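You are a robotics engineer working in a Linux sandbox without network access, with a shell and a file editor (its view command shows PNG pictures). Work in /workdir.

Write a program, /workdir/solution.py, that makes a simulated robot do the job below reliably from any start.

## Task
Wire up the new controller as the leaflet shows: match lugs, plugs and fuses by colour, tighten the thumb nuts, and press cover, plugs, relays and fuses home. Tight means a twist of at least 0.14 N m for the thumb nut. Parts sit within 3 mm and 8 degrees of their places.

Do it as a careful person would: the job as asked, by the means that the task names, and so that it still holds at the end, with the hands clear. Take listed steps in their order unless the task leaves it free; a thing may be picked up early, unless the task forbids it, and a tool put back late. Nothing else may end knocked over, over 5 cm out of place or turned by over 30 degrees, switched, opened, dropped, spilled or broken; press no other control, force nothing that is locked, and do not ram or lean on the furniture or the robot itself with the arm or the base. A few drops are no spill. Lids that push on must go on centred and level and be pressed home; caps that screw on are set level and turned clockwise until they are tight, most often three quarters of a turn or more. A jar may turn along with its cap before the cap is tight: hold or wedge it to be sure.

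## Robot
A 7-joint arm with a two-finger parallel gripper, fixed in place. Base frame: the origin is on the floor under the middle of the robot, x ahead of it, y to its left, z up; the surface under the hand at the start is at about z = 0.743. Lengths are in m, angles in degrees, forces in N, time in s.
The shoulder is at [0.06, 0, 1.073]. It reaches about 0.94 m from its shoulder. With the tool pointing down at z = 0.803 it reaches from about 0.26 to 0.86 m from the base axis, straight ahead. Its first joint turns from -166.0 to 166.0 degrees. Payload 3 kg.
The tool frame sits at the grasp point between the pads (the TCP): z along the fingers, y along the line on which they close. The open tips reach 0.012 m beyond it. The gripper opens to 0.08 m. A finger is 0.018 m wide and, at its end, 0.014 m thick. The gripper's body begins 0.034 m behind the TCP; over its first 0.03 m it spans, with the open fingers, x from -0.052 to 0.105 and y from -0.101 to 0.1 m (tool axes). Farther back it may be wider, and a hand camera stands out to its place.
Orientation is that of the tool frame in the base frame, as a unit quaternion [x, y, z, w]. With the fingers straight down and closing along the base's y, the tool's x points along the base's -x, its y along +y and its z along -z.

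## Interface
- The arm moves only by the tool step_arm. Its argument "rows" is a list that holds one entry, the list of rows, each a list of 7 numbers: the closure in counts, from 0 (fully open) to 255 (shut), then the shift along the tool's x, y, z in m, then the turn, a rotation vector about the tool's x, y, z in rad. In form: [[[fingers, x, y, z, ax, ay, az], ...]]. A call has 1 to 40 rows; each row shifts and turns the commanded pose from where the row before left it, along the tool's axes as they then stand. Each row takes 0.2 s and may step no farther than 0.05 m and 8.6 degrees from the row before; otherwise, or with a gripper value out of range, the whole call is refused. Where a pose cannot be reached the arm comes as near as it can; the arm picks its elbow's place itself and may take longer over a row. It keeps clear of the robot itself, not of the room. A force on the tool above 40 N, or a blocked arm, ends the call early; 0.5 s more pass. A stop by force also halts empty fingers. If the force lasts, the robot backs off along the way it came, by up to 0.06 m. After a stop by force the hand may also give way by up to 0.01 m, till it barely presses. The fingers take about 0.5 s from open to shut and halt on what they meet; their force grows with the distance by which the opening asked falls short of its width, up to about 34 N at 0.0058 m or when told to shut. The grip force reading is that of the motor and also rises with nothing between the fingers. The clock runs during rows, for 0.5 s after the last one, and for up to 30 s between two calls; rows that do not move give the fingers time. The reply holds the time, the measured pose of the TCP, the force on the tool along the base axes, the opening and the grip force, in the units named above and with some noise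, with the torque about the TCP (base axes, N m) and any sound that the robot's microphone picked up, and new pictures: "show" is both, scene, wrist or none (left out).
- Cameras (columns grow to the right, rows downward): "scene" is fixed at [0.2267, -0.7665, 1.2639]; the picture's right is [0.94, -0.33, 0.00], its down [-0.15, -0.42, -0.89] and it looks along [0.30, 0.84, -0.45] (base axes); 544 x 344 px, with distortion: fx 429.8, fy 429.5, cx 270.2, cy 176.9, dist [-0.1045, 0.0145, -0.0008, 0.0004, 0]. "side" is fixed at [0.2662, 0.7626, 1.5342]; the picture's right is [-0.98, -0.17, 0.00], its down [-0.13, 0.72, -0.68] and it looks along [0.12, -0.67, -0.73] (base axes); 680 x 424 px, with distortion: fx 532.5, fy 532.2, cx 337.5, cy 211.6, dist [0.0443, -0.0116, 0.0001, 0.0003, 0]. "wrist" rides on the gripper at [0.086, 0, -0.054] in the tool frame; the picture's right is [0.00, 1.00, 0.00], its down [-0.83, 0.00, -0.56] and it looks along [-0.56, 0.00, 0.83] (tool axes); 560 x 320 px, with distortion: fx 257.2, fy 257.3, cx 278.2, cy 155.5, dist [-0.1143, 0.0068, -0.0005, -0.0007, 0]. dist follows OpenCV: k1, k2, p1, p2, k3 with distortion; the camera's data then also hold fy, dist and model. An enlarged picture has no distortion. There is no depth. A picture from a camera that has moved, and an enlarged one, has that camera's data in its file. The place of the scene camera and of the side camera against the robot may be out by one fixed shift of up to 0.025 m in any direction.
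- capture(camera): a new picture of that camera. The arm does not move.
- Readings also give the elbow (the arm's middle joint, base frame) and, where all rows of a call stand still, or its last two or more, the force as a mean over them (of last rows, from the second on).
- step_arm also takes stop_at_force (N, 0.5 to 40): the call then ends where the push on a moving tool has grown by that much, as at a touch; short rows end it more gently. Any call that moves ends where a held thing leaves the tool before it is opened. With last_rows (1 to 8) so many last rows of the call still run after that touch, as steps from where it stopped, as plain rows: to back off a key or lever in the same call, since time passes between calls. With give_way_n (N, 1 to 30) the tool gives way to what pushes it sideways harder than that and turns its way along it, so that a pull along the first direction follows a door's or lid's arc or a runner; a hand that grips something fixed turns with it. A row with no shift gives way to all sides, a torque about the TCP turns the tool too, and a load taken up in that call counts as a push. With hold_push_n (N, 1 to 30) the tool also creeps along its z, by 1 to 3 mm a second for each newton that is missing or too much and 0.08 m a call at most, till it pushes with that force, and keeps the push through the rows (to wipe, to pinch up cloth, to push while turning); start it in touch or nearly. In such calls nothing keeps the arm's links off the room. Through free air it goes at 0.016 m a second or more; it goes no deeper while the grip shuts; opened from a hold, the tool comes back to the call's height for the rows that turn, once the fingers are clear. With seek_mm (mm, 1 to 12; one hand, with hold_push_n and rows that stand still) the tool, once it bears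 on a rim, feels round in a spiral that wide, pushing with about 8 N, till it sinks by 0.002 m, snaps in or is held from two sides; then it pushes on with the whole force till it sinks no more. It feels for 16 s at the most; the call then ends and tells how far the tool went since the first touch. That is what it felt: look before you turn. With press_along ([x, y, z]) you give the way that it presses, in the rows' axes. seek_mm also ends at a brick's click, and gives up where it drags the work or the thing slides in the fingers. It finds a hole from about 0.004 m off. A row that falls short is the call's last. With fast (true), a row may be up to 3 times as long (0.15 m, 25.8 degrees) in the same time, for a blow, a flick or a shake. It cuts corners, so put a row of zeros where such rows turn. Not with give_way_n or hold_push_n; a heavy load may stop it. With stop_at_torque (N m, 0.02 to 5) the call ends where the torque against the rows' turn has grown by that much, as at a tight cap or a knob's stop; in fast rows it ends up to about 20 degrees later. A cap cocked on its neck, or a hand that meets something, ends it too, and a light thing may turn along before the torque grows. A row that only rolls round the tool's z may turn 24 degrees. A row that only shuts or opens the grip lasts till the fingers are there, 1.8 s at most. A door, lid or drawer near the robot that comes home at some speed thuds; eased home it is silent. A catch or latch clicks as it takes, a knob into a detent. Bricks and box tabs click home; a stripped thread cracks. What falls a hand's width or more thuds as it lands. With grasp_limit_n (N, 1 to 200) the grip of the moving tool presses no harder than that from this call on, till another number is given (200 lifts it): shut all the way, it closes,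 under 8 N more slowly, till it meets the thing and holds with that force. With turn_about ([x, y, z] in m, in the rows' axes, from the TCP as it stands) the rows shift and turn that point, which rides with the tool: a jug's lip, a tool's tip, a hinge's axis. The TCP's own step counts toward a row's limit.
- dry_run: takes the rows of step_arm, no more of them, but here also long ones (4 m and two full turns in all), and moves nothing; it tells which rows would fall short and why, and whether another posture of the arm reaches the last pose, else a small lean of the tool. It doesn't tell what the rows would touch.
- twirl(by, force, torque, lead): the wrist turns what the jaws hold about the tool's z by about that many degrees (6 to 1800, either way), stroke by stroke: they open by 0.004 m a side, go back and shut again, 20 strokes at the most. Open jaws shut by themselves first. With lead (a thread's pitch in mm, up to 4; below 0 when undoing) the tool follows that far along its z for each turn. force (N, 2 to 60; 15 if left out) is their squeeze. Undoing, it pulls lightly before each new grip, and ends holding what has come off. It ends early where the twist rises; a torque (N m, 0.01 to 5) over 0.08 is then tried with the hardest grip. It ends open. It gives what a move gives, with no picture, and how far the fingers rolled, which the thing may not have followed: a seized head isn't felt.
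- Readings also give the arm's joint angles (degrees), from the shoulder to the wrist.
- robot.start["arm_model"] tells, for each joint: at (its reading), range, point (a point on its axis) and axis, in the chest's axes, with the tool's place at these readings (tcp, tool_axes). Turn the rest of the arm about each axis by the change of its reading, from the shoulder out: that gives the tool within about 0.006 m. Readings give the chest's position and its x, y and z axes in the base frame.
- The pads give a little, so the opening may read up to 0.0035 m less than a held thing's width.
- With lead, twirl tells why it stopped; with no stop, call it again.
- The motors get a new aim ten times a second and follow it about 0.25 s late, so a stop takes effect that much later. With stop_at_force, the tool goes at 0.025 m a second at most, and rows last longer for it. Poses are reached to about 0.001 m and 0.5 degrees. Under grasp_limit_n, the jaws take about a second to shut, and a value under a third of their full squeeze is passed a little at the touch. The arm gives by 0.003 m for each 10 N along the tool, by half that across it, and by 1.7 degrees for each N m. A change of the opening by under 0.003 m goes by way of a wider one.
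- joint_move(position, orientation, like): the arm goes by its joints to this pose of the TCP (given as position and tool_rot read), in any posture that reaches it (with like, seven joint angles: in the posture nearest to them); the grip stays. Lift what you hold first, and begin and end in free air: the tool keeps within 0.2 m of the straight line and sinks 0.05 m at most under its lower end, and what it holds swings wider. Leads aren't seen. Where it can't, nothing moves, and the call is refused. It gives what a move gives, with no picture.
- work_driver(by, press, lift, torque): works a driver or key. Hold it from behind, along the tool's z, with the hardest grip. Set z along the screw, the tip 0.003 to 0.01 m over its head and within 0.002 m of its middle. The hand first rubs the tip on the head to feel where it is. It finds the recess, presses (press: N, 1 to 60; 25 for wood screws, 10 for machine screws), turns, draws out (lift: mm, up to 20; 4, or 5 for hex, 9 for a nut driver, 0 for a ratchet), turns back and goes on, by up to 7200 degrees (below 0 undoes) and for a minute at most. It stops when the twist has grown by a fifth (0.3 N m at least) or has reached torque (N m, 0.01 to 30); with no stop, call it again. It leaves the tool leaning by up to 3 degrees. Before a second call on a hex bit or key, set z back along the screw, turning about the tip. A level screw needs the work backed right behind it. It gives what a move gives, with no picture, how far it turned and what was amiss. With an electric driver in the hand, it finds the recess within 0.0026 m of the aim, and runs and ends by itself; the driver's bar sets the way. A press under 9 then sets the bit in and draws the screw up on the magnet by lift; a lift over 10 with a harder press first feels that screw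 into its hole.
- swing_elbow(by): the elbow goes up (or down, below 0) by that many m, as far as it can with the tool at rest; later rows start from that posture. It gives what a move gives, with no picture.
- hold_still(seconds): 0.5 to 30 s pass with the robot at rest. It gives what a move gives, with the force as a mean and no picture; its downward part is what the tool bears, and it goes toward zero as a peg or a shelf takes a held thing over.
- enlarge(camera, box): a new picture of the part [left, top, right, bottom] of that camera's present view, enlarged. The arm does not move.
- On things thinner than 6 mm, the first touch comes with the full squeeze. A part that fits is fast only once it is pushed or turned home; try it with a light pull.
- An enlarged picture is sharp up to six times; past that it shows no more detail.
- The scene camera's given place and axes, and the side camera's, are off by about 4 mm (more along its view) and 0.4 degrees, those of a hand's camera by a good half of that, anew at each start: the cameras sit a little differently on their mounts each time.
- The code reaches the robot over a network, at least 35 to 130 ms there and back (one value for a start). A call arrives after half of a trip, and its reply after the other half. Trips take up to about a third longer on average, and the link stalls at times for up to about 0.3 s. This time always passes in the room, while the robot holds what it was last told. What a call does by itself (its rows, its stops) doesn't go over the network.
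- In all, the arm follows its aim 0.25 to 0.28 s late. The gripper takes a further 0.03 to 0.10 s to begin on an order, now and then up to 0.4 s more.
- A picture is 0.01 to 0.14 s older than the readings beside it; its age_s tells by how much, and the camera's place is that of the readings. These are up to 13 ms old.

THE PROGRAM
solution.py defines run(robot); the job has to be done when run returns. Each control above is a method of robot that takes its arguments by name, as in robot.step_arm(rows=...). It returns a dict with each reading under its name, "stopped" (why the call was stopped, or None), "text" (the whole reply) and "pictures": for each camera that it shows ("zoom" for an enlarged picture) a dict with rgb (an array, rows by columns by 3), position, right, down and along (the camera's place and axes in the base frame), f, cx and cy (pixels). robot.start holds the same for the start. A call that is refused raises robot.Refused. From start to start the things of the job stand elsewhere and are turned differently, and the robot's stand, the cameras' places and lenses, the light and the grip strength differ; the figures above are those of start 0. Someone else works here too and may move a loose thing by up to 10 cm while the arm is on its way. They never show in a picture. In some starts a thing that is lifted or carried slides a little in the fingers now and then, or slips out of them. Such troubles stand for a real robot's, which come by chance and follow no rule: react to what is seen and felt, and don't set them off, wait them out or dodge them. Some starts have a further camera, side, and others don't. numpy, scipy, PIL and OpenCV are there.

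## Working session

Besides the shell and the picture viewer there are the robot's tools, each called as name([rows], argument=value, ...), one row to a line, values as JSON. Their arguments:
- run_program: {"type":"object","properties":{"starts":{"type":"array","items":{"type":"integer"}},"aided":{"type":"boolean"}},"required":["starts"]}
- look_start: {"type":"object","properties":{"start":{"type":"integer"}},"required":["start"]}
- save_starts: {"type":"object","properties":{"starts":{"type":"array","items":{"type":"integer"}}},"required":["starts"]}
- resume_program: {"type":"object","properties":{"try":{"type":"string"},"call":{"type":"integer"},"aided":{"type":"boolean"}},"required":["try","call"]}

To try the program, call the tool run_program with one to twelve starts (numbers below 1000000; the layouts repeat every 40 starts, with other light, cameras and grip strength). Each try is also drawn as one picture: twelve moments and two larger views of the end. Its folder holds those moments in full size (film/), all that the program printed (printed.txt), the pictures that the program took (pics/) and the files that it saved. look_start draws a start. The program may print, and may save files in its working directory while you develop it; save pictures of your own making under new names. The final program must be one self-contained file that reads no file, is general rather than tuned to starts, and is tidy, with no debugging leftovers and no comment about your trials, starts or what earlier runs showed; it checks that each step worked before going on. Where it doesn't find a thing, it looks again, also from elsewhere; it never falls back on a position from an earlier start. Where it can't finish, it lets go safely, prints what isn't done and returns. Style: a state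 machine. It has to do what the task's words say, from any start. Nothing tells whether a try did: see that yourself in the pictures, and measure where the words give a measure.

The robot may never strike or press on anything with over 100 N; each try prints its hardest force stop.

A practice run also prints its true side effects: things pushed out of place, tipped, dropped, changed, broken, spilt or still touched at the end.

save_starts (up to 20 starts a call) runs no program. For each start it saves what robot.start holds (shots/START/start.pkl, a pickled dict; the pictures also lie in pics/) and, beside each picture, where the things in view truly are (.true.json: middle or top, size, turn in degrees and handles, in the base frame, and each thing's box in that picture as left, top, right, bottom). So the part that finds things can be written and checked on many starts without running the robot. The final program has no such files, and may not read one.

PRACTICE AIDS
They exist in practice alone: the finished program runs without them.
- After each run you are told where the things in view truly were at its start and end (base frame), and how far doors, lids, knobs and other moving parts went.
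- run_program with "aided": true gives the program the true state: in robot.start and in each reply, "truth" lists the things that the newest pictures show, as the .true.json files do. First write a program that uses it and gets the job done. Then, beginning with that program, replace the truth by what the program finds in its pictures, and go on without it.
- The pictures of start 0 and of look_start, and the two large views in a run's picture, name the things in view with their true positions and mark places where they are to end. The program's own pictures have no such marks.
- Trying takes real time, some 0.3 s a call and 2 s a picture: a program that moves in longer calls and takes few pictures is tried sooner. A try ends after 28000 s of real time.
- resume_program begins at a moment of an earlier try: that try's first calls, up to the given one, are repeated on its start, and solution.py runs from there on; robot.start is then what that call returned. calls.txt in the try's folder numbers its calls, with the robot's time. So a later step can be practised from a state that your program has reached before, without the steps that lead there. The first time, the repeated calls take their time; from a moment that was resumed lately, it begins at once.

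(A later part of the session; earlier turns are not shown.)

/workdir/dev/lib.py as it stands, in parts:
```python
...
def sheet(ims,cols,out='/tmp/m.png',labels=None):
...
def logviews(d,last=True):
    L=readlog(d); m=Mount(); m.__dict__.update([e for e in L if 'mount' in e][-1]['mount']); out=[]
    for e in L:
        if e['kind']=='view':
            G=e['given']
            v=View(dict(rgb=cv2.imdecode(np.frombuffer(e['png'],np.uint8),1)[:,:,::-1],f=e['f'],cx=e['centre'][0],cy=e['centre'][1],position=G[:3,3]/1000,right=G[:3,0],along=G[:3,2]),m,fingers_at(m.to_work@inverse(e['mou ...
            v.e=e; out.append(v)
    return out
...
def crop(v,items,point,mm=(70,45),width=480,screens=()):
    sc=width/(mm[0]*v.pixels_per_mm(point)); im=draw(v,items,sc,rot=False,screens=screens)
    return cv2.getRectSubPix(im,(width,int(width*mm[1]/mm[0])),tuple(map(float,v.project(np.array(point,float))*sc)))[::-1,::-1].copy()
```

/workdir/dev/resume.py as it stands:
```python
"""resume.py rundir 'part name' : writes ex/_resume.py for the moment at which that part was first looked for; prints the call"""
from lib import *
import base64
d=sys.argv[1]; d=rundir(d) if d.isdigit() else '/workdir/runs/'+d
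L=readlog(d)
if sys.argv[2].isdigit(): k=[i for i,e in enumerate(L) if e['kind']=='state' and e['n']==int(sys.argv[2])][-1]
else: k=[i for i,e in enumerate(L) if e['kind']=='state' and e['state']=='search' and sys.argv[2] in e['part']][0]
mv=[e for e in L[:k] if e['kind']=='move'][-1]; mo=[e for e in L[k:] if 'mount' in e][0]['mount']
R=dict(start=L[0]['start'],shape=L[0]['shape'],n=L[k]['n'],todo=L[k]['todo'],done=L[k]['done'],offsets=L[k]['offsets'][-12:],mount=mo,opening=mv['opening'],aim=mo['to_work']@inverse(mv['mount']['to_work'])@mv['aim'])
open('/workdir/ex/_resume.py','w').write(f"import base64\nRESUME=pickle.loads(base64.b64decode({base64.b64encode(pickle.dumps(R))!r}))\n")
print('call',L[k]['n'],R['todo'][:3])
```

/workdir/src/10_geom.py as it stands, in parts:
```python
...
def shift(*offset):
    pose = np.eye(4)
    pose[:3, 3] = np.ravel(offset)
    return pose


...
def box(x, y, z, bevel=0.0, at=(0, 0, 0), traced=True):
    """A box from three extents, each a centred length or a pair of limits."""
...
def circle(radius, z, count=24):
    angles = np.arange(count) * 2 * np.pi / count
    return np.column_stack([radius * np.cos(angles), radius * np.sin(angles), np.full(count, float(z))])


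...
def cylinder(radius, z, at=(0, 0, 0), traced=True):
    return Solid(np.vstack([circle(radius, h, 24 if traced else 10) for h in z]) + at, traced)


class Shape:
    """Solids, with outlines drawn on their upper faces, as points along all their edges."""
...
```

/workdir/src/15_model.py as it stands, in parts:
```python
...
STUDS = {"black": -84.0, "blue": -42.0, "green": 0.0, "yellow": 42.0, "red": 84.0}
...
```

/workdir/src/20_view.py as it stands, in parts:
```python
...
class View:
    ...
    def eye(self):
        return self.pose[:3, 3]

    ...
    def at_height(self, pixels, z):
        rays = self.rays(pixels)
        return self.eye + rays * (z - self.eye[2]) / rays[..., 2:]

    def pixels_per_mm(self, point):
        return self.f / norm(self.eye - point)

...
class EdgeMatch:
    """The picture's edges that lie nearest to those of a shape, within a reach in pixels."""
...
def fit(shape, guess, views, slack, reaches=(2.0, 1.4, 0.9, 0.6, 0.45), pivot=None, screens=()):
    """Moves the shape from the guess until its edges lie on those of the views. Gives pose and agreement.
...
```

run_program(starts=[1])

```text
start 1: the program ran to its end; ended at 1398 s after 535 calls; force stops 2, the hardest at 46 N; side effects: none; picture: runs/016_start1/film.png
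truly, at the start (base frame, m): red power lug middle [0.602, 0.255, 0.748], turned -97.0 degrees; yellow power lug middle [0.573, 0.19, 0.748], turned 79.0 degrees; green power lug middle [0.53, 0.214, 0.748], turned -94.0 degrees; blue power lug middle [0.479, 0.241, 0.748], turned -83.0 degrees; black power lug middle [0.458, 0.075, 0.749], turned -71.0 degrees; thumb nut middle [0.3, 0.387, 0.75], turned -64.0 degrees; thumb nut middle [0.315, 0.335, 0.75], turned -92.0 degrees; thumb nut middle [0.268, 0.309, 0.75], turned -31.0 degrees; thumb nut middle [0.301, 0.256, 0.75], turned -86.0 degrees; thumb nut middle [0.289, 0.209, 0.75], turned -118.0 degrees; terminal cover middle [0.622, 0.416, 0.752], turned -1.0 degrees; white throttle plug middle [0.485, -0.168, 0.749], turned 4.0 degrees; orange hall plug middle [0.534, -0.203, 0.749], turned -4.0 degrees; purple brake plug middle [0.581, -0.178, 0.749], turned 4.0 degrees; power relay middle [0.37, 0.37, 0.765], turned -90.0 degrees; power relay middle [0.431, 0.317, 0.756], turned 90.0 degrees
truly, at the end (base frame, m): yellow power lug middle [0.393, 0.093, 0.761], turned 3.0 degrees; green power lug middle [0.393, 0.051, 0.761], turned 3.0 degrees; blue power lug middle [0.393, 0.007, 0.765], turned -5.0 degrees; black power lug middle [0.393, -0.03, 0.761], turned 10.0 degrees; thumb nut middle [0.3, 0.387, 0.75], turned -64.0 degrees; thumb nut middle [0.375, 0.092, 0.772], turned 116.0 degrees; thumb nut middle [0.375, 0.134, 0.772], turned 80.0 degrees; thumb nut middle [0.375, -0.034, 0.772], turned -148.0 degrees; thumb nut middle [0.375, 0.05, 0.772], turned 36.0 degrees; terminal cover middle [0.375, 0.05, 0.777], turned -90.0 degrees; white throttle plug middle [0.486, -0.167, 0.749], turned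 5.0 degrees; orange hall plug middle [0.441, -0.136, 0.759], turned -90.0 degrees; purple brake plug middle [0.441, -0.174, 0.759], turned -90.0 degrees; power relay middle [0.333, -0.207, 0.775], turned -67.0 degrees; power relay middle [0.431, 0.317, 0.756], turned 90.0 degrees; large orange fuse middle [0.106, -0.199, 0.05], turned -88.0 degrees
```

```bash
cd /workdir; wc runs/016_start1/trace.txt; cat runs/016_start1/printed.txt; grep -v '^  #\|^   fit\|^== \(plan\|pick\|put\|check\)' runs/016_start1/trace.txt | cut -c1-150
```

```text
  848 12966 73787 runs/016_start1/trace.txt
== search black lug (after call 12, cpu 2)
ring [-0.43 -0.23 10.22]
ring [ 0.48 -0.17  9.72]
ring [ 0.64 -0.68  8.61]
ring [-0.1  -0.57  9.72]
ring [-0.88  0.73  3.89]
[-1.21  2.21  1.34  0.06  2.5   3.43] 0.4320388349514563
== search blue lug (after call 37, cpu 4)
ring [ 0.36 -0.36 10.53]
ring [ 0.56 -0.1   9.72]
ring [ 0.22 -0.28  8.88]
ring [-0.46 -0.44  9.72]
ring [-0.17  0.62 10.38]
ring [0.5  0.85 9.71]
ring [ 1.2  -0.43  9.75]
ring [ 1.4  -0.69  9.71]
ring [0.6  1.13 9.38]
ring [0.69 1.11 9.71]
ring [-0.58  0.66  9.17]
ring [-1.    0.79  9.71]
ring [-0.95  0.21  1.2 ]
[ 0.41  2.1   0.05  0.37 -1.98  4.44] 0.4126984126984127
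== search green lug (after call 84, cpu 6)
ring [-0.42 -0.19 10.29]
ring [-0.53 -0.19  9.71]
ring [-0.32  0.15  9.42]
ring [-0.51 -0.04  9.72]
ring [-0.11  0.63  9.72]
ring [0.33 0.55 9.72]
ring [1.21 0.02 9.6 ]
ring [ 1.33 -0.06  9.72]
ring [-0.44  0.97  8.85]
ring [-0.88  0.97  9.71]
ring [-0.71  1.08  9.8 ]
ring [-0.48  1.09  9.72]
ring [-1.2  0.2  1.4]
[-1.59  1.98  2.22 -4.76  0.75  4.06] 0.8349514563106796
== search yellow lug (after call 135, cpu 8)
ring [-0.02  0.35  8.88]
ring [-0.77  0.39  9.72]
ring [-0.22  0.14  9.54]
ring [0.   0.08 9.71]
ring [-0.02  0.08  9.49]
ring [-0.46  0.06  9.72]
ring [ 0.94  0.15 10.25]
ring [ 1.71 -0.03  9.71]
ring [1.63 1.12 9.64]
ring [1.51 1.37 9.71]
ring [-0.71  0.63  8.02]
ring [-1.96  0.76  9.71]
ring [-1.34  0.25  1.68]
[ 1.   -1.37  1.03 -1.98 -3.7  -3.89] 0.34065934065934067
== search red lug (after call 185, cpu 9)
ring [ 0.11 -0.15  3.08]
[ 0.27 -0.49  0.17 -1.84 -2.24 -1.25] 0.3048128342245989
== search thumb nut on the black stud (after call 205, cpu 11)
nut at [-0.53  0.12  6.75]
[-0.52 -0.18  2.06 -0.77 -2.89 -1.75] 0.8604651162790697
== search thumb nut on the blue stud (after call 235, cpu 13)
thumb nut on the blue stud: it is no longer where it was seen
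== search thumb nut on the green stud (after call 242, cpu 14)
nut at [-0.6  -0.09  6.14]
[ 0.39 -0.19 -0.11 -0.37 -3.15 -2.17] 0.8294573643410853
== search thumb nut on the yellow stud (after call 275, cpu 16)
nut at [1.   0.2  5.07]
[-0.38 -0.33  1.79 -0.4  -4.09  1.23] 0.8217054263565892
== search thumb nut on the red stud (after call 306, cpu 18)
nut at [-0.72  0.05  6.52]
[ 0.23 -0.29  0.67 -0.47 -4.74  1.56] 0.8449612403100775
== search cover (after call 338, cpu 20)
touch [ 0.01 -0.5  -0.43 -0.12  0.22  0.12] [ 0.5   0.01 -0.43]
seek [-0.29  0.1  -1.53 -0.2  -0.02  0.12] [-0.1  -0.29 -1.53]
after [-0.29  0.1  -1.53 -0.2  -0.02  0.12] [-0.1  -0.29 -1.53]
push [-0.29  0.1  -1.53 -0.29  0.06  0.12] [-0.1  -0.29 -1.53]
after [-0.29  0.1  -1.53 -0.29  0.06  0.12] [-0.1  -0.29 -1.53]
back [-0.39  0.   -1.83 -0.2  -0.02  0.12] [-0.   -0.39 -1.83]
[ 0.21  0.28 -1.53 -0.17  1.52 -0.1 ] 0.995575221238938
== search purple plug (after call 366, cpu 22)
touch [-9.98  0.24 -0.31 -0.01  0.25  0.05] [ 9.98 -0.24 -0.31]
seek [-0.81 -0.12  0.29  0.23  1.39  0.29] [0.81 0.12 0.29]
after [-0.91 -0.02  0.29  0.23  1.39  0.29] [0.91 0.02 0.29]
push [-0.66 -0.08  0.7   0.59  2.65  0.53] [0.66 0.08 0.7 ]
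after [-0.66 -0.08  0.7   0.59  2.65  0.53] [0.66 0.08 0.7 ]
back [-0.75 -0.04  0.5   0.12  1.74  0.41] [0.75 0.04 0.5 ]
purple plug: the arm fell short of its goal
== search orange plug (after call 395, cpu 23)
touch [-8.71  0.41  0.01 -0.11 -0.11  0.38] [ 8.71 -0.41  0.01]
seek [-0.81 -0.11  0.5   0.48  2.3   0.5 ] [0.81 0.11 0.5 ]
after [-0.81 -0.11  0.5   0.48  2.3   0.5 ] [0.81 0.11 0.5 ]
push [-0.66 -0.08  0.89  0.72  3.44  0.84] [0.66 0.08 0.89]
after [-0.66 -0.08  0.89  0.72  3.44  0.84] [0.66 0.08 0.89]
back [-0.67 -0.1   0.69  0.49  2.75  0.84] [0.67 0.1  0.69]
orange plug: the arm fell short of its goal
== search white plug (after call 421, cpu 25)
white plug: the fingers met something beside it
== search relay 1 (after call 441, cpu 26)
relay 1: there is no room to grip it
== search relay 2 (after call 449, cpu 29)
touch [ 0.08 -0.27 11.34  0.01 -0.1  -0.35] [ 0.08 -0.27 11.34]
seek [-1.37  0.11  1.05 -0.11  0.82 -0.24] [-1.37  0.11  1.05]
after [-1.37  0.11  1.05 -0.11  0.82 -0.24] [-1.37  0.11  1.05]
push [-0.61  0.07  0.85 -0.34  1.05 -0.24] [-0.61  0.07  0.85]
after [-0.61  0.07  0.85 -0.34  1.05 -0.24] [-0.61  0.07  0.85]
back [-0.71  0.09  5.15 -0.22  1.05 -0.24] [-0.71  0.09  5.15]
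[-0.68 -0.04  1.8   1.1  -6.66  0.12] 0.7055214723926381
== search green fuse (after call 482, cpu 31)
touch [ 0.8   0.2  11.36  0.06 -0.02 -0.08] [-0.2   0.8  11.36]
seek [ 0.77  0.25  0.85 -0.18 -0.43 -0.24] [-0.25  0.77  0.85]
after [ 0.77  0.25  0.85 -0.18 -0.43 -0.24] [-0.25  0.77  0.85]
push [ 0.37  0.22  0.35 -0.35 -0.43 -0.23] [-0.22  0.37  0.35]
after [ 0.37  0.22  0.35 -0.35 -0.43 -0.23] [-0.22  0.37  0.35]
back [ 0.34  0.12  0.36 -0.35 -0.27 -0.32] [-0.12  0.34  0.36]
green fuse: the arm fell short of its goal
== search orange fuse (after call 517, cpu 33)
orange fuse: stopped in row 18: the force on the tool passed its limit at 43 N (the readings are from after the stop); the commanded pose is now the m
== finish orange fuse (after call 535, cpu 36)
```

View /workdir/runs/016_start1/film.png

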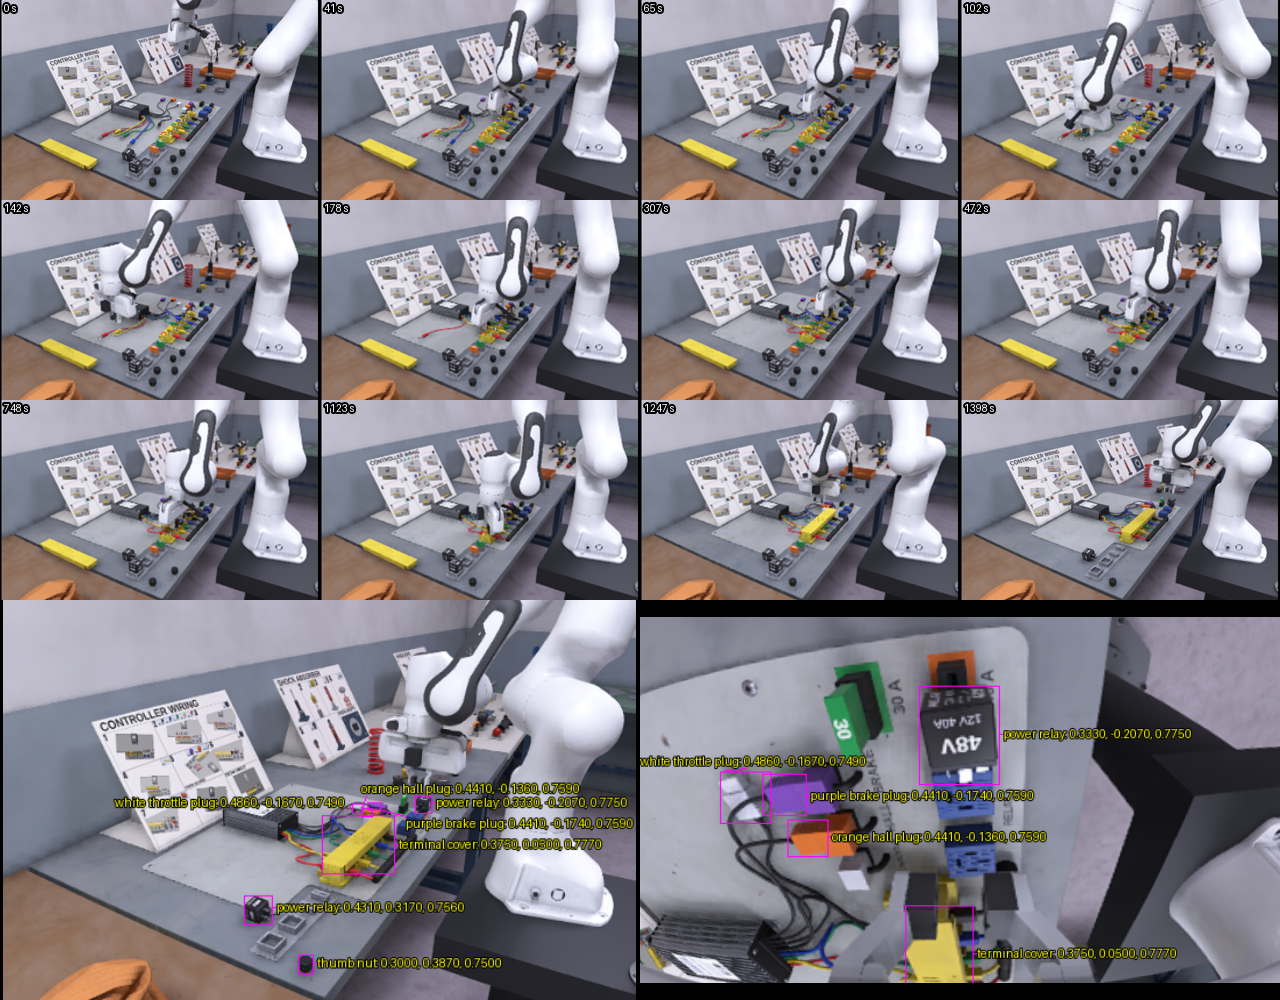

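```bash
cd /workdir && f=runs/016_start1/trace.txt; sed -n '/== put_in thumb nut on the black/,/== check/p' $f | cut -c1-520 | head -22; echo; for c in green yellow red; do sed -n "/== put_in thumb nut on the $c/,/== check/p" $f | grep -v view | cut -c1-250 | sed -n '3,9p'; done
```

```text
== put_in thumb nut on the black stud (after call 219, cpu 12)
  #220 t227 settle<_nut p[  1.1 -83.4  55.3] y0 l1 d[ 1.2  0.6 -0. ] F[ 0.1 -0.4 -0.2] w19.1/40 
  #221 t227 settle<_nut p[  0.3 -84.   55.1] y-0 l1 d[ 0.4 -0.  -0.3] F[0.3 0.  0.3] w19.1/40 
  #222 t229 touch<_nut p[ -0.5 -83.9  50.1] y0 l1 d[0. 0. 0.] F[ 0.6 -0.9  0. ] w19.1/40 stopped in row 4: the force on the tool changed by as much as was asked; the commanded pose now lies on the row's line, as far along as the tool got
nut at [-0.53  0.12  6.75]
  #223 view 60 _nut<put_in at [  0. -84.  29.]
  #224 t267 _nut<put_in p[ -0.6 -83.9  48.6] y-1 l1 d[0. 0. 0.] F[ 0.7  0.1 -0.2] w31.6/0 mean force: [0.23, 0.04, -0.14] | fingers rolled: 540.0 | strokes: 5
  #225 view 61 _nut<put_in at [  0. -84.  29.]
   fit _nut q0.70 at[ -0.4 -83.8  23.7] moved[ 0.1  0.  -0.9 -0.   0.2  0. ]
  #226 t307 _nut<put_in p[ -0.5 -84.   47.8] y-1 l1 d[0. 0. 0.] F[ 0.2 -0.1 -0.4] w31.6/0 mean force: [-0.09, -0.1, 0.02] | fingers rolled: 540.0 | strokes: 5
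  #227 view 62 _nut<put_in at [  0. -84.  29.]
   fit _nut q0.64 at[ -0.5 -83.9  22.6] moved[-0.  -0.  -1.3  0.1  0.2  0. ]
  #228 t347 _nut<put_in p[ -0.4 -84.1  47.5] y-2 l1 d[0. 0. 0.] F[ 0.7 -0.8  0.3] w31.6/0 mean force: [-0.09, 0.19, -0.03] | fingers rolled: 540.0 | strokes: 5
  #229 view 63 _nut<put_in at [  0. -84.  29.]
   fit _nut q0.64 at[ -0.2 -83.8  20.9] moved[ 0.1  0.  -2.7 -0.1  0.3 -0. ]
  #230 t394 _nut<put_in p[ -0.4 -84.   46.9] y19 l1 d[0. 0. 0.] F[-0.5  0.2  0.7] w31.1/0 mean force: [-0.03, -0.03, 0.08] | fingers rolled: 511.0 | strokes: 6 | stopped: the twist at the wrist rose to the torque asked for
  #231 view 64 _nut<put_in at [  0. -84.  29.]
   fit _nut q0.60 at[ -0.3 -84.   19.3] moved[-0.  -0.1 -3.6  0.  -0.1 -0. ]
  #232 t394 let_go<_nut p[ -0.4 -83.9  46.9] y19 l1 d[-0.   0.1  0. ] F[-0.3 -0.4  0. ] w31.1/0 mean force: [-0.06, -0.28, 0.08]
  #233 t396 let_go<_nut p[ -0.3 -84.   76.6] y19 l1 d[ 0.1 -0.  -0.3] F[-0.6 -0.2  0.4] w31.1/0 
== check thumb nut on the black stud (after call 233, cpu 13)

  #257 t432 settle<_nut p[-0.3  0.  55.9] y0 l1 d[ 0.2 -0.1  0.1] F[-0.4  0.2  0.9] w19.6/40 
  #258 t433 touch<_nut p[-1.1  0.  50. ] y-0 l1 d[0. 0. 0.] F[-1.3 -0.6  0.6] w19.6/40 stopped in row 4: the force on the tool changed by as much as was asked; the commanded pose now lies on the row's line, as far along as the tool got
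nut at [-0.6  -0.09  6.14]
  #260 t472 _nut<put_in p[-0.1  0.  49.3] y-0 l1 d[0. 0. 0.] F[-0.3 -0.  -0.2] w31.8/0 mean force: [0.05, -0.02, 0.02] | fingers rolled: 540.0 | strokes: 5
   fit _nut q0.77 at[ 0.6 -0.3 23.2] moved[-0.  -0.1 -1.6  0.1  0.2 -0. ]
  #262 t512 _nut<put_in p[-0.   0.  49.3] y-1 l2 d[0. 0. 0.] F[-0.1 -0.   0. ] w31.5/0 mean force: [-0.3, -0.13, -0.22] | fingers rolled: 540.0 | strokes: 5
   fit _nut q0.68 at[ 0.8 -0.  22. ] moved[-0.1  0.1 -2.9  0.1  0.   0. ]
  #289 t706 settle<_nut p[-0.9 42.1 56.5] y0 l0 d[-0.3  0.   0.9] F[-0.4 -0.  -1. ] w19.3/40 
  #290 t707 settle<_nut p[-0.8 42.4 55.3] y0 l0 d[-0.2  0.3 -0.2] F[-0.2  0.7  0.2] w19.3/40 
  #291 t709 touch<_nut p[ 0.4 42.2 48.6] y-0 l0 d[0. 0. 0.] F[ 2.6 -1.4 -5.1] w19.3/40 stopped in row 4: the force on the tool changed by as much as was asked; the commanded pose now lies on the row's line, as far along as the tool got
nut at [1.   0.2  5.07]
  #293 t748 _nut<put_in p[-0.  42.2 47.8] y-1 l0 d[0. 0. 0.] F[-0.3 -0.1 -0.8] w32.0/0 mean force: [-0.14, 0.09, 0.12] | fingers rolled: 540.0 | strokes: 5
   fit _nut q0.83 at[ 0.6 42.  23.3] moved[-0.1 -0.3 -0.4  0.2  0.1  0. ]
  #295 t788 _nut<put_in p[ 0.1 41.8 46.1] y-1 l0 d[0. 0. 0.] F[-0.1 -0.5  0.5] w32.3/0 mean force: [0.18, -0.04, -0.04] | fingers rolled: 540.0 | strokes: 5
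  #320 t934 settle<_nut p[-0.7 84.2 58.1] y-1 l1 d[0.7 0.  0.8] F[-0.2 -0.4 -0.9] w18.9/40 
  #321 t935 settle<_nut p[-1.7 83.5 57. ] y-0 l1 d[-0.4 -0.7 -0.3] F[0.3 0.  0.5] w18.9/40 
  #322 t936 settle<_nut p[-1.6 83.5 56.8] y-0 l1 d[-0.3 -0.7 -0.4] F[-0.4  0.5  0.2] w18.9/40 
  #323 t937 touch<_nut p[-2.  84.2 51.8] y-0 l1 d[0. 0. 0.] F[ 0.5 -1.6 -1. ] w18.9/40 stopped in row 4: the force on the tool changed by as much as was asked; the commanded pose now lies on the row's line, as far along as the tool got
nut at [-0.72  0.05  6.52]
  #325 t976 _nut<put_in p[-0.5 84.  50.2] y-1 l1 d[0. 0. 0.] F[-0.9  0.7  0. ] w30.6/0 mean force: [0.18, 0.09, 0.21] | fingers rolled: 540.0 | strokes: 5
   fit _nut q0.81 at[ 1.  83.6 22.8] moved[-0.1 -0.1 -1.5  0.   0.1 -0. ]
```

```bash
cd /workdir && f=runs/016_start1/trace.txt; for c in cover "purple plug" "relay 2" "green fuse"; do sed -n "/== put_in $c/,/== search/p" $f | grep '^  #' | grep -v ' view ' | sed 's/(the readings are from after the stop); the commanded pose is now the measured one//' | cut -c1-400; echo; done
```

```text
  #351 t1149 settle<_inst p[-1.  -0.1 58.6] y90 l0 d[-0.9  0.1 -0.2] F[-0.6  0.3 -1.1] w43.5/40 
  #352 t1150 settle<_inst p[-1.  -0.1 58.7] y90 l0 d[-0.9  0.2 -0.1] F[ 0.  -0.6 -0.2] w43.5/40 
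  #353 t1150 settle<_inst p[ 0.6 -0.7 58.6] y90 l1 d[ 0.7 -0.5 -0.2] F[ 0.   0.  -1.1] w43.5/40 
  #354 t1151 settle<_inst p[ 0.6 -0.7 58.7] y90 l1 d[ 0.7 -0.5 -0.1] F[0.8 0.3 0.2] w43.5/40 
  #355 t1153 touch<_inst p[ 0.4 -0.2 46.4] y90 l0 d[0. 0. 0.] F[-2.7 -1.2  1. ] w43.5/40 stopped in row 7: the force on the tool changed by as much as was asked; the commanded pose now lies on the row's line, as far along as the tool got
  #357 t1155 push<_inst p[-0.2 -0.5 45.3] y90 l0 d[0. 0. 0.] F[ 1.  -0.4 -5.3] w43.5/40 mean force: [-2.45, -0.44, 9.44] | the tool went since the first touch: [-0.0003, -0.0003, -0.0007] | heard: snap | stopped in row 7: it sank and bears again, or is held from two sides; the commanded pose is now the measured one
  #359 t1156 _inst<put_in p[-0.2 -0.5 45.3] y90 l0 d[-0. -0.  0.] F[ 0.1  0.7 -0.5] w43.5/40 mean force: [-0.16, 0.57, 0.02]
  #360 t1158 push<_inst p[-0.2 -0.5 45.3] y90 l0 d[0. 0. 0.] F[-5.1 -0.  26.9] w43.5/40 mean force: [-4.81, -0.53, 28.36]
  #361 t1159 _inst<put_in p[-0.2 -0.5 45.3] y90 l0 d[-0. -0.  0.] F[-4.3 -0.9 26.6] w43.5/40 mean force: [-4.93, -0.73, 27.32]
  #362 t1160 _inst<put_in p[-0.1 -0.6 45. ] y90 l0 d[0. 0. 0.] F[ 0.7  0.2 -0.3] w43.5/40 stopped in row 2: the force on the tool changed by as much as was asked; the commanded pose now lies on the row's line, as far along as the tool got
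  #363 t1161 let_go<_inst p[-0.2 -0.6 45.2] y90 l0 d[-0.1 -0.   0.2] F[ 0.6 -0.7  0. ] w49.4/0 mean force: [0.11, -0.07, 0.23]
  #364 t1162 let_go<_inst p[-0.5 -0.4 74.8] y90 l0 d[-0.4  0.2 -0.2] F[-0.   0.4  0.7] w49.4/0 
  #365 t1166 travel<seen_at_seat p[ 20.6  -0.1 116. ] y0 l0 d[ 0.1 -0.1 -0.1] F[-0.5 -0.1  0.2] w49.4/0 

  #380 t1185 settle<_inst p[  83.5 -223.5   22.2] y-1 l2 d[0.6 0.3 0.3] F[ 0.  -0.4 -0.1] w19.1/40 
  #381 t1186 settle<_inst p[  83.4 -223.3   22.1] y-1 l2 d[0.5 0.4 0.2] F[ 0.4 -0.5 -0.1] w19.1/40 
  #382 t1186 settle<_inst p[  82.8 -223.8   22.2] y-1 l2 d[-0.2 -0.   0.3] F[-0.3 -0.4  0.3] w19.1/40 
  #383 t1188 touch<_inst p[  77.9 -224.    21.6] y-1 l2 d[0. 0. 0.] F[-0.4  0.7  0.3] w19.1/40 stopped in row 4: the force on the tool changed by as much as was asked; the commanded pose now lies on the row's line, as far along as the tool got
  #385 t1191 push<_inst p[  68.6 -223.7   22.2] y-1 l3 d[0. 0. 0.] F[ 0.3 -0.2  1.2] w19.1/40 mean force: [9.93, 0.01, -1.76] | the tool went since the first touch: [-0.0067, 0.0001, 0.0002] | heard: snap | stopped in row 8: it sank and bears again, or is held from two sides; the commanded pose is now the measured one
  #387 t1192 _inst<put_in p[  68.7 -223.8   22.2] y-1 l3 d[ 0.1 -0.1  0. ] F[ 1.7 -0.6 -0.4] w19.1/40 mean force: [1.41, -0.29, -0.04]
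  #388 t1195 push<_inst p[  68.3 -223.7   22.6] y-0 l4 d[0. 0. 0.] F[30.2 -0.3 -9.5] w19.1/40 mean force: [26.91, 0.38, -7.74]
  #389 t1196 _inst<put_in p[  68.3 -223.7   22.6] y-0 l4 d[-0.  0.  0.] F[29.8  0.4 -9.6] w19.1/40 mean force: [30.6, 0.43, -8.52]
  #390 t1197 _inst<put_in p[  68.5 -223.8   22.4] y-0 l3 d[-5.8 -0.1 -0.2] F[14.3  2.1 -3.4] w19.1/40 
  #391 t1199 let_go<_inst p[  68.6 -223.8   22.3] y-0 l3 d[-5.7 -0.1 -0.3] F[ 1.  -1.   0.6] w24.9/0 mean force: [0.11, -0.12, 0.18]
  #392 t1200 let_go<_inst p[  64.1 -224.1   52.4] y-1 l3 d[-10.2  -0.3  -0.1] F[0.1 1.  0.6] w24.9/0 
  #393 t1201 travel<seen_at_seat p[  77.5 -224.5   95.3] y-0 l1 d[-9.  -0.5 -1.1] F[ 0.  -0.7  0.5] w24.9/0 
  #394 t1202 let_go<_rec p[  77.4 -224.7   95.4] y-0 l2 d[-0.1 -0.2  0.1] F[ 0.4 -0.1 -0.3] w33.1/0 mean force: [0.02, -0.1, 0.24]
  #395 t1203 let_go<_rec p[  76.7 -224.3  125.4] y-0 l2 d[-0.8  0.2  0.1] F[ 0.  -0.2  0.1] w33.1/0 

  #467 t1292 settle<_inst p[ -36.3 -215.7   64.7] y0 l1 d[ 3.2 -0.9  3.2] F[-1.1 -0.  -0.8] w28.5/40 
  #468 t1293 settle<_inst p[ -39.4 -214.    62.1] y0 l2 d[0.1 0.8 0.6] F[-0.6 -0.  -0.3] w28.5/40 
  #469 t1294 settle<_inst p[ -39.5 -214.2   62.2] y0 l2 d[-0.1  0.6  0.7] F[0.1 0.  0.2] w28.5/41 
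  #470 t1294 settle<_inst p[ -39.3 -214.6   60.4] y-0 l2 d[ 0.2  0.3 -1.2] F[ 0.  -0.7 -0.3] w28.5/40 
  #471 t1296 touch<_inst p[ -39.4 -215.1   56.9] y-0 l2 d[0. 0. 0.] F[-0.4 -1.4  1.2] w28.5/40 stopped in row 4: the force on the tool changed by as much as was asked; the commanded pose now lies on the row's line, as far along as the tool got
  #473 t1302 push<_inst p[ -40.7 -214.7   46.6] y-0 l1 d[0. 0. 0.] F[ 1.7 -0.3  1.5] w28.5/40 mean force: [-0.68, -0.21, 10.4] | the tool went since the first touch: [-0.0012, 0.0002, -0.0101] | heard: snap | stopped in row 8: it sank and bears again, or is held from two sides; the commanded pose is now the measured one
  #475 t1303 _inst<put_in p[ -40.7 -214.7   46.6] y-0 l1 d[0. 0. 0.] F[-0.2 -1.2  0.3] w28.5/40 mean force: [0.75, -0.76, 1.12]
  #476 t1304 push<_inst p[ -39.9 -214.7   46.4] y-0 l1 d[0. 0. 0.] F[ 0.2 -1.6  1.4] w28.3/40 mean force: [-2.08, 1.52, 23.45] | stopped in row 3: the force on the tool passed its limit at 46 N 
  #477 t1305 _inst<put_in p[ -39.9 -214.7   46.4] y-0 l1 d[-0.  0.  0.] F[ 0.1 -0.3  2.1] w28.3/40 mean force: [0.05, 0.08, 2.35]
  #478 t1306 _inst<put_in p[ -40.  -214.7   50.7] y-0 l1 d[-0.1 -0.  -1.7] F[-0.5  1.2 -6.5] w28.3/40 
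  #479 t1308 let_go<_inst p[ -39.9 -214.7   50.9] y-0 l1 d[-0.  -0.  -1.5] F[0.8 0.5 0.6] w34.2/0 mean force: [-0.04, 0.3, 0.14]
  #480 t1309 let_go<_inst p[ -39.7 -215.1   81.7] y-0 l1 d[ 0.2 -0.5 -0.7] F[-0.7  0.1  0.7] w34.2/0 
  #481 t1311 travel<seen_at_seat p[ -19.7 -215.6  111.3] y0 l0 d[-0.1 -0.6 -0.9] F[-0.4  0.2  0.4] w34.2/0 

  #501 t1347 settle<_inst p[  11.2 -269.1   56.4] y-90 l3 d[1.2 0.1 0.9] F[-0.5  0.7  0.7] w8.0/40 
  #502 t1348 settle<_inst p[  10.4 -269.6   56.5] y-90 l3 d[ 0.4 -0.4  1. ] F[-0.6 -0.5  0.2] w8.0/40 
  #503 t1348 settle<_inst p[  10.5 -269.5   55.7] y-90 l3 d[ 0.5 -0.3  0.2] F[-0.5 -0.5  0.2] w8.0/40 
  #504 t1349 settle<_inst p[   9.8 -268.9   55.6] y-90 l3 d[-0.2  0.3  0.1] F[ 0.5 -0.5 -0.3] w8.0/40 
  #505 t1350 touch<_inst p[   9.8 -268.4   50.9] y-90 l2 d[0. 0. 0.] F[-0.4  0.1  0.4] w8.0/40 stopped in row 4: the force on the tool changed by as much as was asked; the commanded pose now lies on the row's line, as far along as the tool got
  #507 t1354 push<_inst p[   9.7 -268.5   40.4] y-90 l2 d[0. 0. 0.] F[-0.2 -0.6  1.5] w8.0/40 mean force: [-0.66, 1.67, 9.91] | the tool went since the first touch: [-0.0002, 0.0, -0.0084] | heard: snap | stopped in row 8: it sank and bears again, or is held from two sides; the commanded pose is now the measured one
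  #509 t1355 _inst<put_in p[   9.7 -268.5   40.4] y-90 l2 d[-0.  0.  0.] F[-0.3 -0.1 -0.4] w8.0/40 mean force: [-0.18, -0.19, 1.05]
  #510 t1357 push<_inst p[   9.7 -268.9   39.9] y-90 l3 d[0. 0. 0.] F[-0.8  5.2 30.3] w8.0/40 mean force: [-1.08, 4.32, 26.65]
  #511 t1358 _inst<put_in p[   9.7 -268.9   39.9] y-90 l3 d[-0.  0.  0.] F[-1.1  4.8 30.8] w8.0/40 mean force: [-1.23, 5.15, 30.41]
  #512 t1359 _inst<put_in p[   9.8 -268.9   39.9] y-90 l3 d[ 0.1 -0.  -6. ] F[-0.3  2.1 15.4] w8.0/40 
  #513 t1362 let_go<_inst p[   9.8 -268.9   40.1] y-90 l3 d[ 0.1 -0.  -5.8] F[0.7 0.5 0.3] w13.8/0 mean force: [-0.33, 0.12, 0.47]
  #514 t1363 let_go<_inst p[   9.  -268.5   65.2] y-90 l3 d[ -0.7   0.4 -10.7] F[ 0.1 -0.1  0.7] w13.8/0 
  #515 t1366 travel<seen_at_seat p[  30.8 -269.5   93.5] y0 l0 d[  0.3   0.6 -10.6] F[-0.1  0.4  0.5] w13.8/0 
  #516 t1367 let_go<_rec p[  30.7 -269.4   93.5] y0 l0 d[-0.1  0.1  0. ] F[0.1 0.  0.5] w22.0/0 mean force: [-0.05, -0.07, -0.02]
  #517 t1368 let_go<_rec p[  31.  -269.   122.8] y0 l0 d[ 0.2  0.5 -0.7] F[ 0.   0.  -0.8] w22.0/0 
```

```bash
cd /workdir
f=runs/016_start1/trace.txt; for c in "green lug" ; do sed -n "/== search $c/,/== check/p" $f | sed 's/stopped in row.*/STOP/; s/mean force.*//' | cut -c1-130 | head -44; done; grep -A1 'pose_in_hand<' $f | grep fit | head -5;  grep '^== check .*lug' -B4 $f | grep 'touch' | cut -c1-90; grep  'stay\|pick_up<g\|pick_up p' $f | grep '/40' | head -10 | cut -c1-90
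```

```text
== search green lug (after call 84, cpu 6)
  #85 t92 travel<look_around p[ 85.  151.3 236. ] y-0 l3 d[ 0.4  1.2 -0.1] F[ 1.1 -0.2 -0.5] w21.0/0 
  #86 view 26 look_around<search at [150. 150.   5.]
  #87 view 27 identify<search at [155. 156.   6.]
   fit identify q0.78 at[155.4 156.6   4.9] moved[ 0.3  0.5 -0.6  1.3  1.7 -0.6]
   fit identify q0.53 at[155.5 156.7   4.7] moved[ 0.4  0.6 -0.8  2.5  2.8  0.1]
== plan green lug (after call 87, cpu 7)
== pick_up green lug (after call 87, cpu 7)
  #88 t97 travel<pick_up p[154.9 147.1  68. ] y-93 l1 d[ 0.  -0.6  0.1] F[-0.4  0.4 -0.4] w21.0/0 
  #89 view 28 pick_up at [156. 164.   5.]
   fit pick_up q0.78 at[154.4 156.2   5.2] moved[-1.  -0.4  0.3 -0.3  0.4 -1.6]
   fit pick_up q0.74 at[154.5 156.4   6.4] moved[ 0.1  0.2  1.2 -1.7  1.4  0.2]
  #90 t98 settle<pick_up p[153.8 147.5  31.7] y-93 l1 d[-0.2  0.1  0.7] F[ 0.9 -0.2 -0.5] w21.0/0 
  #91 t99 settle<pick_up p[153.7 147.5  30.4] y-93 l1 d[-0.3  0.1 -0.6] F[ 0.2 -1.2 -0.7] w21.0/0 
  #92 t100 settle<pick_up p[153.6 147.4  31.4] y-93 l1 d[-0.4 -0.1  0.3] F[ 0.5 -0.4 -0.3] w21.0/0 
  #93 t100 settle<pick_up p[153.5 147.4  31.4] y-93 l1 d[-0.5 -0.   0.3] F[ 0.1  0.5 -0.5] w21.0/0 
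  #94 t102 touch<pick_up p[154.1 147.6  20. ] y-93 l1 d[0.1 0.1 0.6] F[ 0.8 -0.3  1. ] w21.0/0 
  #95 t103 pick_up p[154.2 147.6  20. ] y-93 l1 d[0.2 0.1 0.6] F[ 0.4  0.6 -0.1] w11.0/40 
  #96 t104 pick_up p[153.9 147.4  64.5] y-93 l1 d[-0.1 -0.   0. ] F[ 0.1 -0.5  0.2] w11.0/40 
  #97 t108 travel<carry p[35.6  0.2 56.3] y-0 l0 d[0.1 0.2 0.2] F[ 0.2 -0.1 -0.6] w10.7/40 
  #98 view 29 pose_in_hand<carry at [19.  0. 43.]
   fit pose_in_hand q0.81 at[26.4  0.1 42.6] moved[-0.7 -0.2  0.  -0.6  0.9 -0.2]
== put_in green lug (after call 98, cpu 7)
  #99 t109 settle<install p[35.4  0.6 44.1] y0 l1 d[-0.6  0.5 -0.1] F[-0.5  0.2 -0.5] w10.7/40 
  #100 t110 settle<install p[36.1 -0.4 44.3] y0 l1 d[ 0.  -0.5  0.2] F[-0.3  0.1 -0.8] w10.7/40 
  #101 t111 touch<install p[35.6 -0.1 42.5] y0 l1 d[0. 0. 0.] F[-0.2 -0.3 -0.1] w10.7/40 STOP
ring [-0.42 -0.19 10.29]
  #102 view 30 install<put_in at [-0. -0. 29.]
   fit install q0.83 at[26.5 -0.3 29. ] moved[-0.1 -0.1  1.  -0.2 -2.1 -0.2]
ring [-0.53 -0.19  9.71]
  #103 t112 settle<install p[36.8  0.4 43.5] y1 l2 d[0.1 0.3 0.1] F[-0.4  0.5 -0.1] w10.7/40 
  #104 t113 touch<install p[36.3  0.4 40.9] y1 l2 d[0. 0. 0.] F[-0.6  0.4  0. ] w10.5/40 STOP
ring [-0.32  0.15  9.42]
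  #105 view 31 install<put_in at [-0.  0. 28.]
   fit install q0.82 at[26.5  0.2 28. ] moved[-0.2 -0.1 -0.  -0.1  0.1  0.2]
ring [-0.51 -0.04  9.72]
  #106 t114 settle<install p[37.8  0.  43.5] y0 l2 d[ 1.  -0.2  0.3] F[ 0.6 -0.8  0.3] w10.5/40 
  #107 t114 settle<install p[36.8 -0.5 43.4] y0 l1 d[-0.  -0.7  0.1] F[-0.5  0.5  0. ] w10.5/40 
  #108 t115 settle<install p[36.8 -0.4 43.3] y0 l1 d[-0.  -0.6  0.1] F[-1.   0.3  0. ] w10.5/40 
  #109 t116 settle<install p[37.   1.  43.1] y0 l2 d[ 0.2  0.8 -0.1] F[-0.2  0.7 -0.5] w10.5/40 
  #110 t117 touch<install p[36.7  0.7 40.9] y0 l2 d[0. 0. 0.] F[ 1.4 -0.4 -0.1] w10.5/40 STOP
ring [-0.11  0.63  9.72]
  #111 view 32 install<put_in at [-0.  1. 28.]
   fit install q0.86 at[27.3  0.5 27.9] moved[ 0.4 -0.1 -0.1 -0.7  0.2  0. ]
   fit pose_in_hand q0.79 at[ 26.5 -84.7  43. ] moved[-0.2 -0.1  0.4 -0.2 -0.7  0.2]
   fit pose_in_hand q0.81 at[ 26.2 -42.8  42.8] moved[-1.  -0.4 -0.6 -0.6  2.9  0.4]
   fit pose_in_hand q0.81 at[26.4  0.1 42.6] moved[-0.7 -0.2  0.  -0.6  0.9 -0.2]
   fit pose_in_hand q0.64 at[26.6 41.1 43.1] moved[-0.8 -0.3  0.4 -0.7  2.1  0.5]
   fit pose_in_hand q0.76 at[27.2 84.4 42. ] moved[-0.1  0.2 -0.1  0.3 -0.5 -0.2]
  #20 t31 pick_up p[88.3 11.2 19.9] y-70 l1 d[ 0.3  0.2 -0.1] F[ 0.5 -0.5  0.5] w10.9/40 m
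  #48 t60 pick_up p[105.  175.   15.1] y-83 l1 d[-0.1  0.4 -0.2] F[-0.1 -0.  -0.4] w11.1/4
  #49 t62 pick_up p[104.  174.2  60. ] y-83 l1 d[-1.1 -0.4 -0.3] F[0.8 0.1 0.9] w11.1/40 
  #95 t103 pick_up p[154.2 147.6  20. ] y-93 l1 d[0.2 0.1 0.6] F[ 0.4  0.6 -0.1] w11.0/40 
  #96 t104 pick_up p[153.9 147.4  64.5] y-93 l1 d[-0.1 -0.   0. ] F[ 0.1 -0.5  0.2] w11.0/
  #144 t147 pick_up p[201.2 156.6  18.3] y80 l1 d[-0.   0.1  0.3] F[0.1 0.1 0.5] w10.9/40 
  #145 t148 pick_up p[200.8 156.4  62.8] y80 l1 d[-0.4 -0.1 -0.2] F[ 0.4 -0.3  0.1] w10.8/
  #195 t192 pick_up p[222.8 190.1  14.1] y82 l0 d[ 0.6  0.1 -0. ] F[ 1.3  0.4 -0.2] w11.1/
  #196 t194 pick_up p[222.3 189.7  59.5] y82 l0 d[ 0.1 -0.3  0.4] F[-0.5  0.7 -0.5] w11.1/
  #216 t221 pick_up p[-74.6 206.   22.1] y50 l0 d[ 0.2 -0.2 -0.4] F[-0.3 -0.7  0.2] w19.1/
```

```bash
cd /workdir/dev && cat > /tmp/a.py <<'E'
import sys; sys.path.insert(0,'/workdir/dev')
from lib import *
V=logviews(16)
STUD=Shape([cylinder(2.5,(17.3,27))],spacing=0.6)
ims=[]
for k in (29,30,31,35,36,37):
    v=V[k]; ims.append(crop(v,[(STUD,np.eye(4))],np.array([8,0,24.]),(50,50),400))
sheet(ims,3,labels=[29,30,31,35,36,37])
E
python /tmp/a.py
```

```text
(no output)
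```

View /tmp/m.png

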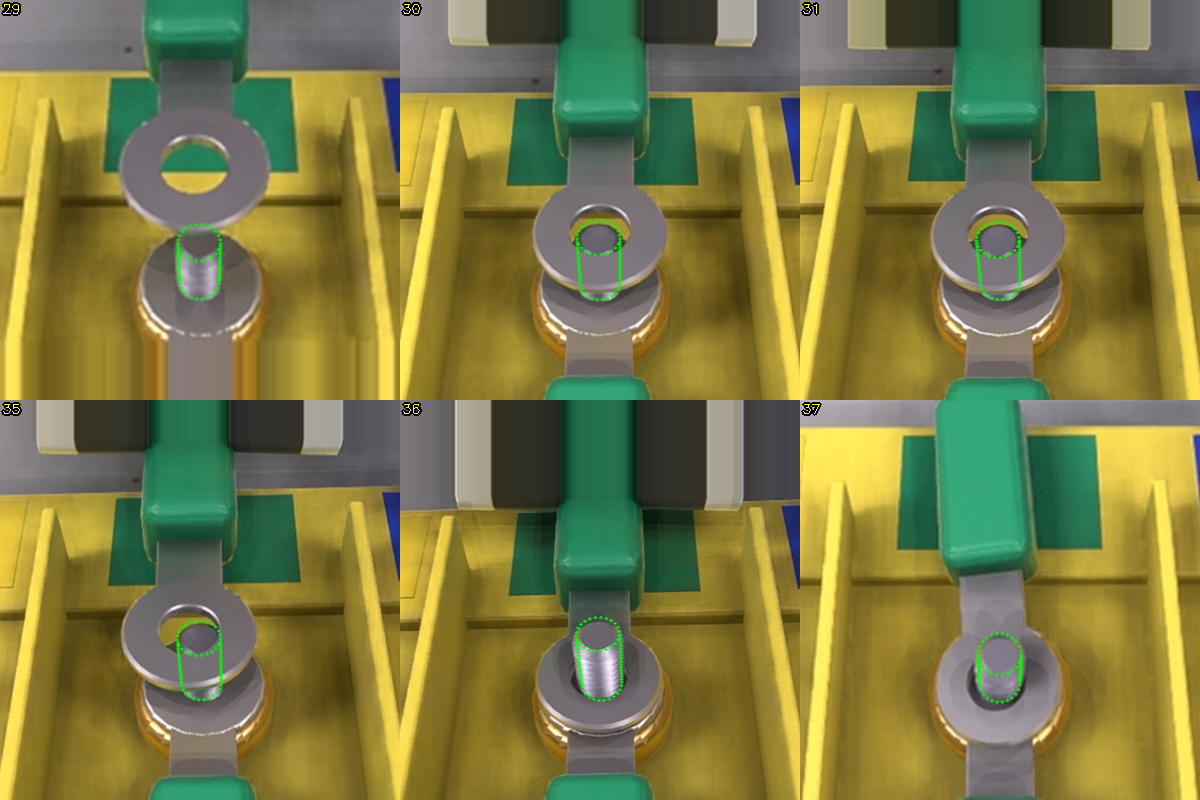

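```bash
cd /workdir/dev && cat > /tmp/a.py <<'E'
import sys; sys.path.insert(0,'/workdir/dev')
from lib import *
V=logviews(16)
def ringshape(R,r): return Shape([box(1,1,1,at=(0,0,-50),traced=False)],[circle(R,0,48)[4:-3],circle(r,0,24)] ,spacing=0.8)
def radii(v,p):
    out=[]
    for R in (7.6,3.5):
        s=Shape([box(1,1,1,at=(0,0,-50),traced=False)],[circle(R,0,48)],spacing=0.4)
        m=EdgeMatch(v,s,p,0.6*v.pixels_per_mm(p[:3,3]))
        P=v.at_height(m.found,p[2,3])-p[:3,3]; side=np.abs(P[:,1])>0.9*R
        out.append((np.median(np.hypot(*P[side&(P[:,1]>0),:2].T))+np.median(np.hypot(*P[side&(P[:,1]<0),:2].T)))/2)
    return np.array(out)
S=ringshape(7.6,3.5)
for k,v in enumerate(V[:56]):
    w=v.e['where']; y=min(STUDS.values(),key=lambda y:abs(y-v.e['point'][1]))
    if w.startswith('seen_at'):
        p,q=fit(S,shift(0,y,19),[v],(2,2,0.01,1,1,.01)); print(k,'seated',p[:3,3]-(0,y,0),round(q,2),radii(v,p))
    if w.startswith('install'):
        g=shift(v.e['point']+(0,0,1)); 
        if g[2,3]>24: g[2,3]=29
        p,q=fit(S,g,[v],(2,2,0.01,1,1,.01)); r=radii(v,p); d=v.eye-p[:3,3]
        print(k,'hand',p[:3,3]-(0,y,0),round(q,2),r,'if R=7.5:',p[:3,3]-(0,y,0)+d*(1-7.5/r[0]))
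E
python /tmp/a.py
```

```text
10 hand [ 0.55 -0.23 29.  ] 0.86 [7.71 3.35] if R=7.5: [-0.85 -0.25 30.92]
11 hand [-0.04 -0.61 29.  ] 0.88 [7.63 3.38] if R=7.5: [-0.94 -0.66 30.2 ]
12 hand [-1.18  0.39 23.19] 0.71 [7.67 3.43] if R=7.5: [-2.34  0.35 24.65]
13 seated [-0.06  0.66 19.  ] 0.71 [7.68 3.46]
18 hand [ 0.56 -0.08 29.  ] 0.86 [7.71 3.33] if R=7.5: [-0.94 -0.12 30.72]
19 hand [-0.39 -0.43 29.  ] 0.84 [7.62 3.36] if R=7.5: [-1.21 -0.43 30.  ]
20 hand [ 0.46  0.86 29.  ] 0.84 [7.73 3.36] if R=7.5: [-1.11  0.83 30.88]
21 hand [ 1.37 -0.55 29.  ] 0.86 [7.73 3.33] if R=7.5: [-0.19 -0.53 30.91]
22 hand [ 0.61  1.2  29.  ] 0.81 [7.73 3.28] if R=7.5: [-0.94  1.24 30.85]
23 hand [-1.    0.83 29.  ] 0.85 [7.67 3.41] if R=7.5: [-2.16  0.87 30.37]
24 hand [-1.2   0.33 20.5 ] 0.82 [7.63 3.42] if R=7.5: [-2.08  0.34 21.53]
25 seated [ 0.27 -0.07 19.  ] 0.6 [7.56 3.41]
30 hand [-0.64 -0.21 29.  ] 0.95 [7.67 3.37] if R=7.5: [-1.81 -0.26 30.58]
31 hand [-0.47 -0.04 29.  ] 0.85 [7.64 3.39] if R=7.5: [-1.36 -0.1  30.3 ]
32 hand [ 0.31  0.55 29.  ] 0.85 [7.68 3.37] if R=7.5: [-0.83  0.48 30.64]
33 hand [ 1.35 -0.04 29.  ] 0.85 [7.75 3.45] if R=7.5: [-0.3  -0.16 31.33]
34 hand [-0.85  0.97 29.  ] 0.84 [7.71 3.39] if R=7.5: [-2.25  0.85 30.96]
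35 hand [-0.45  1.09 29.  ] 0.84 [7.72 3.38] if R=7.5: [-1.9   0.99 30.98]
36 hand [-1.26  0.23 20.7 ] 0.78 [7.67 3.4 ] if R=7.5: [-2.37  0.15 22.19]
37 seated [-0.52  0.19 19.  ] 0.66 [7.73 3.58]
42 hand [-0.8   0.41 29.  ] 0.86 [7.66 3.4 ] if R=7.5: [-1.93  0.36 30.39]
43 hand [ 0.04  0.05 29.  ] 0.86 [7.69 3.39] if R=7.5: [-1.22 -0.01 30.62]
44 hand [-0.41  0.05 29.  ] 0.82 [7.64 3.38] if R=7.5: [-1.33  0.01 30.18]
45 hand [ 1.66  0.11 29.  ] 0.88 [7.74 3.32] if R=7.5: [ 0.02  0.01 31.05]
46 hand [ 1.44  1.47 29.  ] 0.89 [7.72 3.34] if R=7.5: [-0.07  1.43 30.89]
47 hand [-2.02  0.74 29.  ] 0.75 [7.57 3.39] if R=7.5: [-2.51  0.73 29.6 ]
48 hand [-1.36  0.04 20.98] 0.77 [7.54 3.34] if R=7.5: [-1.61  0.03 21.28]
49 seated [ 0.81  0.51 19.  ] 0.7 [7.48 3.5 ]
54 hand [ 0.53 -0.29 22.38] 0.68 [7.55 3.51] if R=7.5: [ 1.31 -0.27 22.79]
55 seated [ 0.04  0.14 19.  ] 0.55 [7.63 3.4 ]
```

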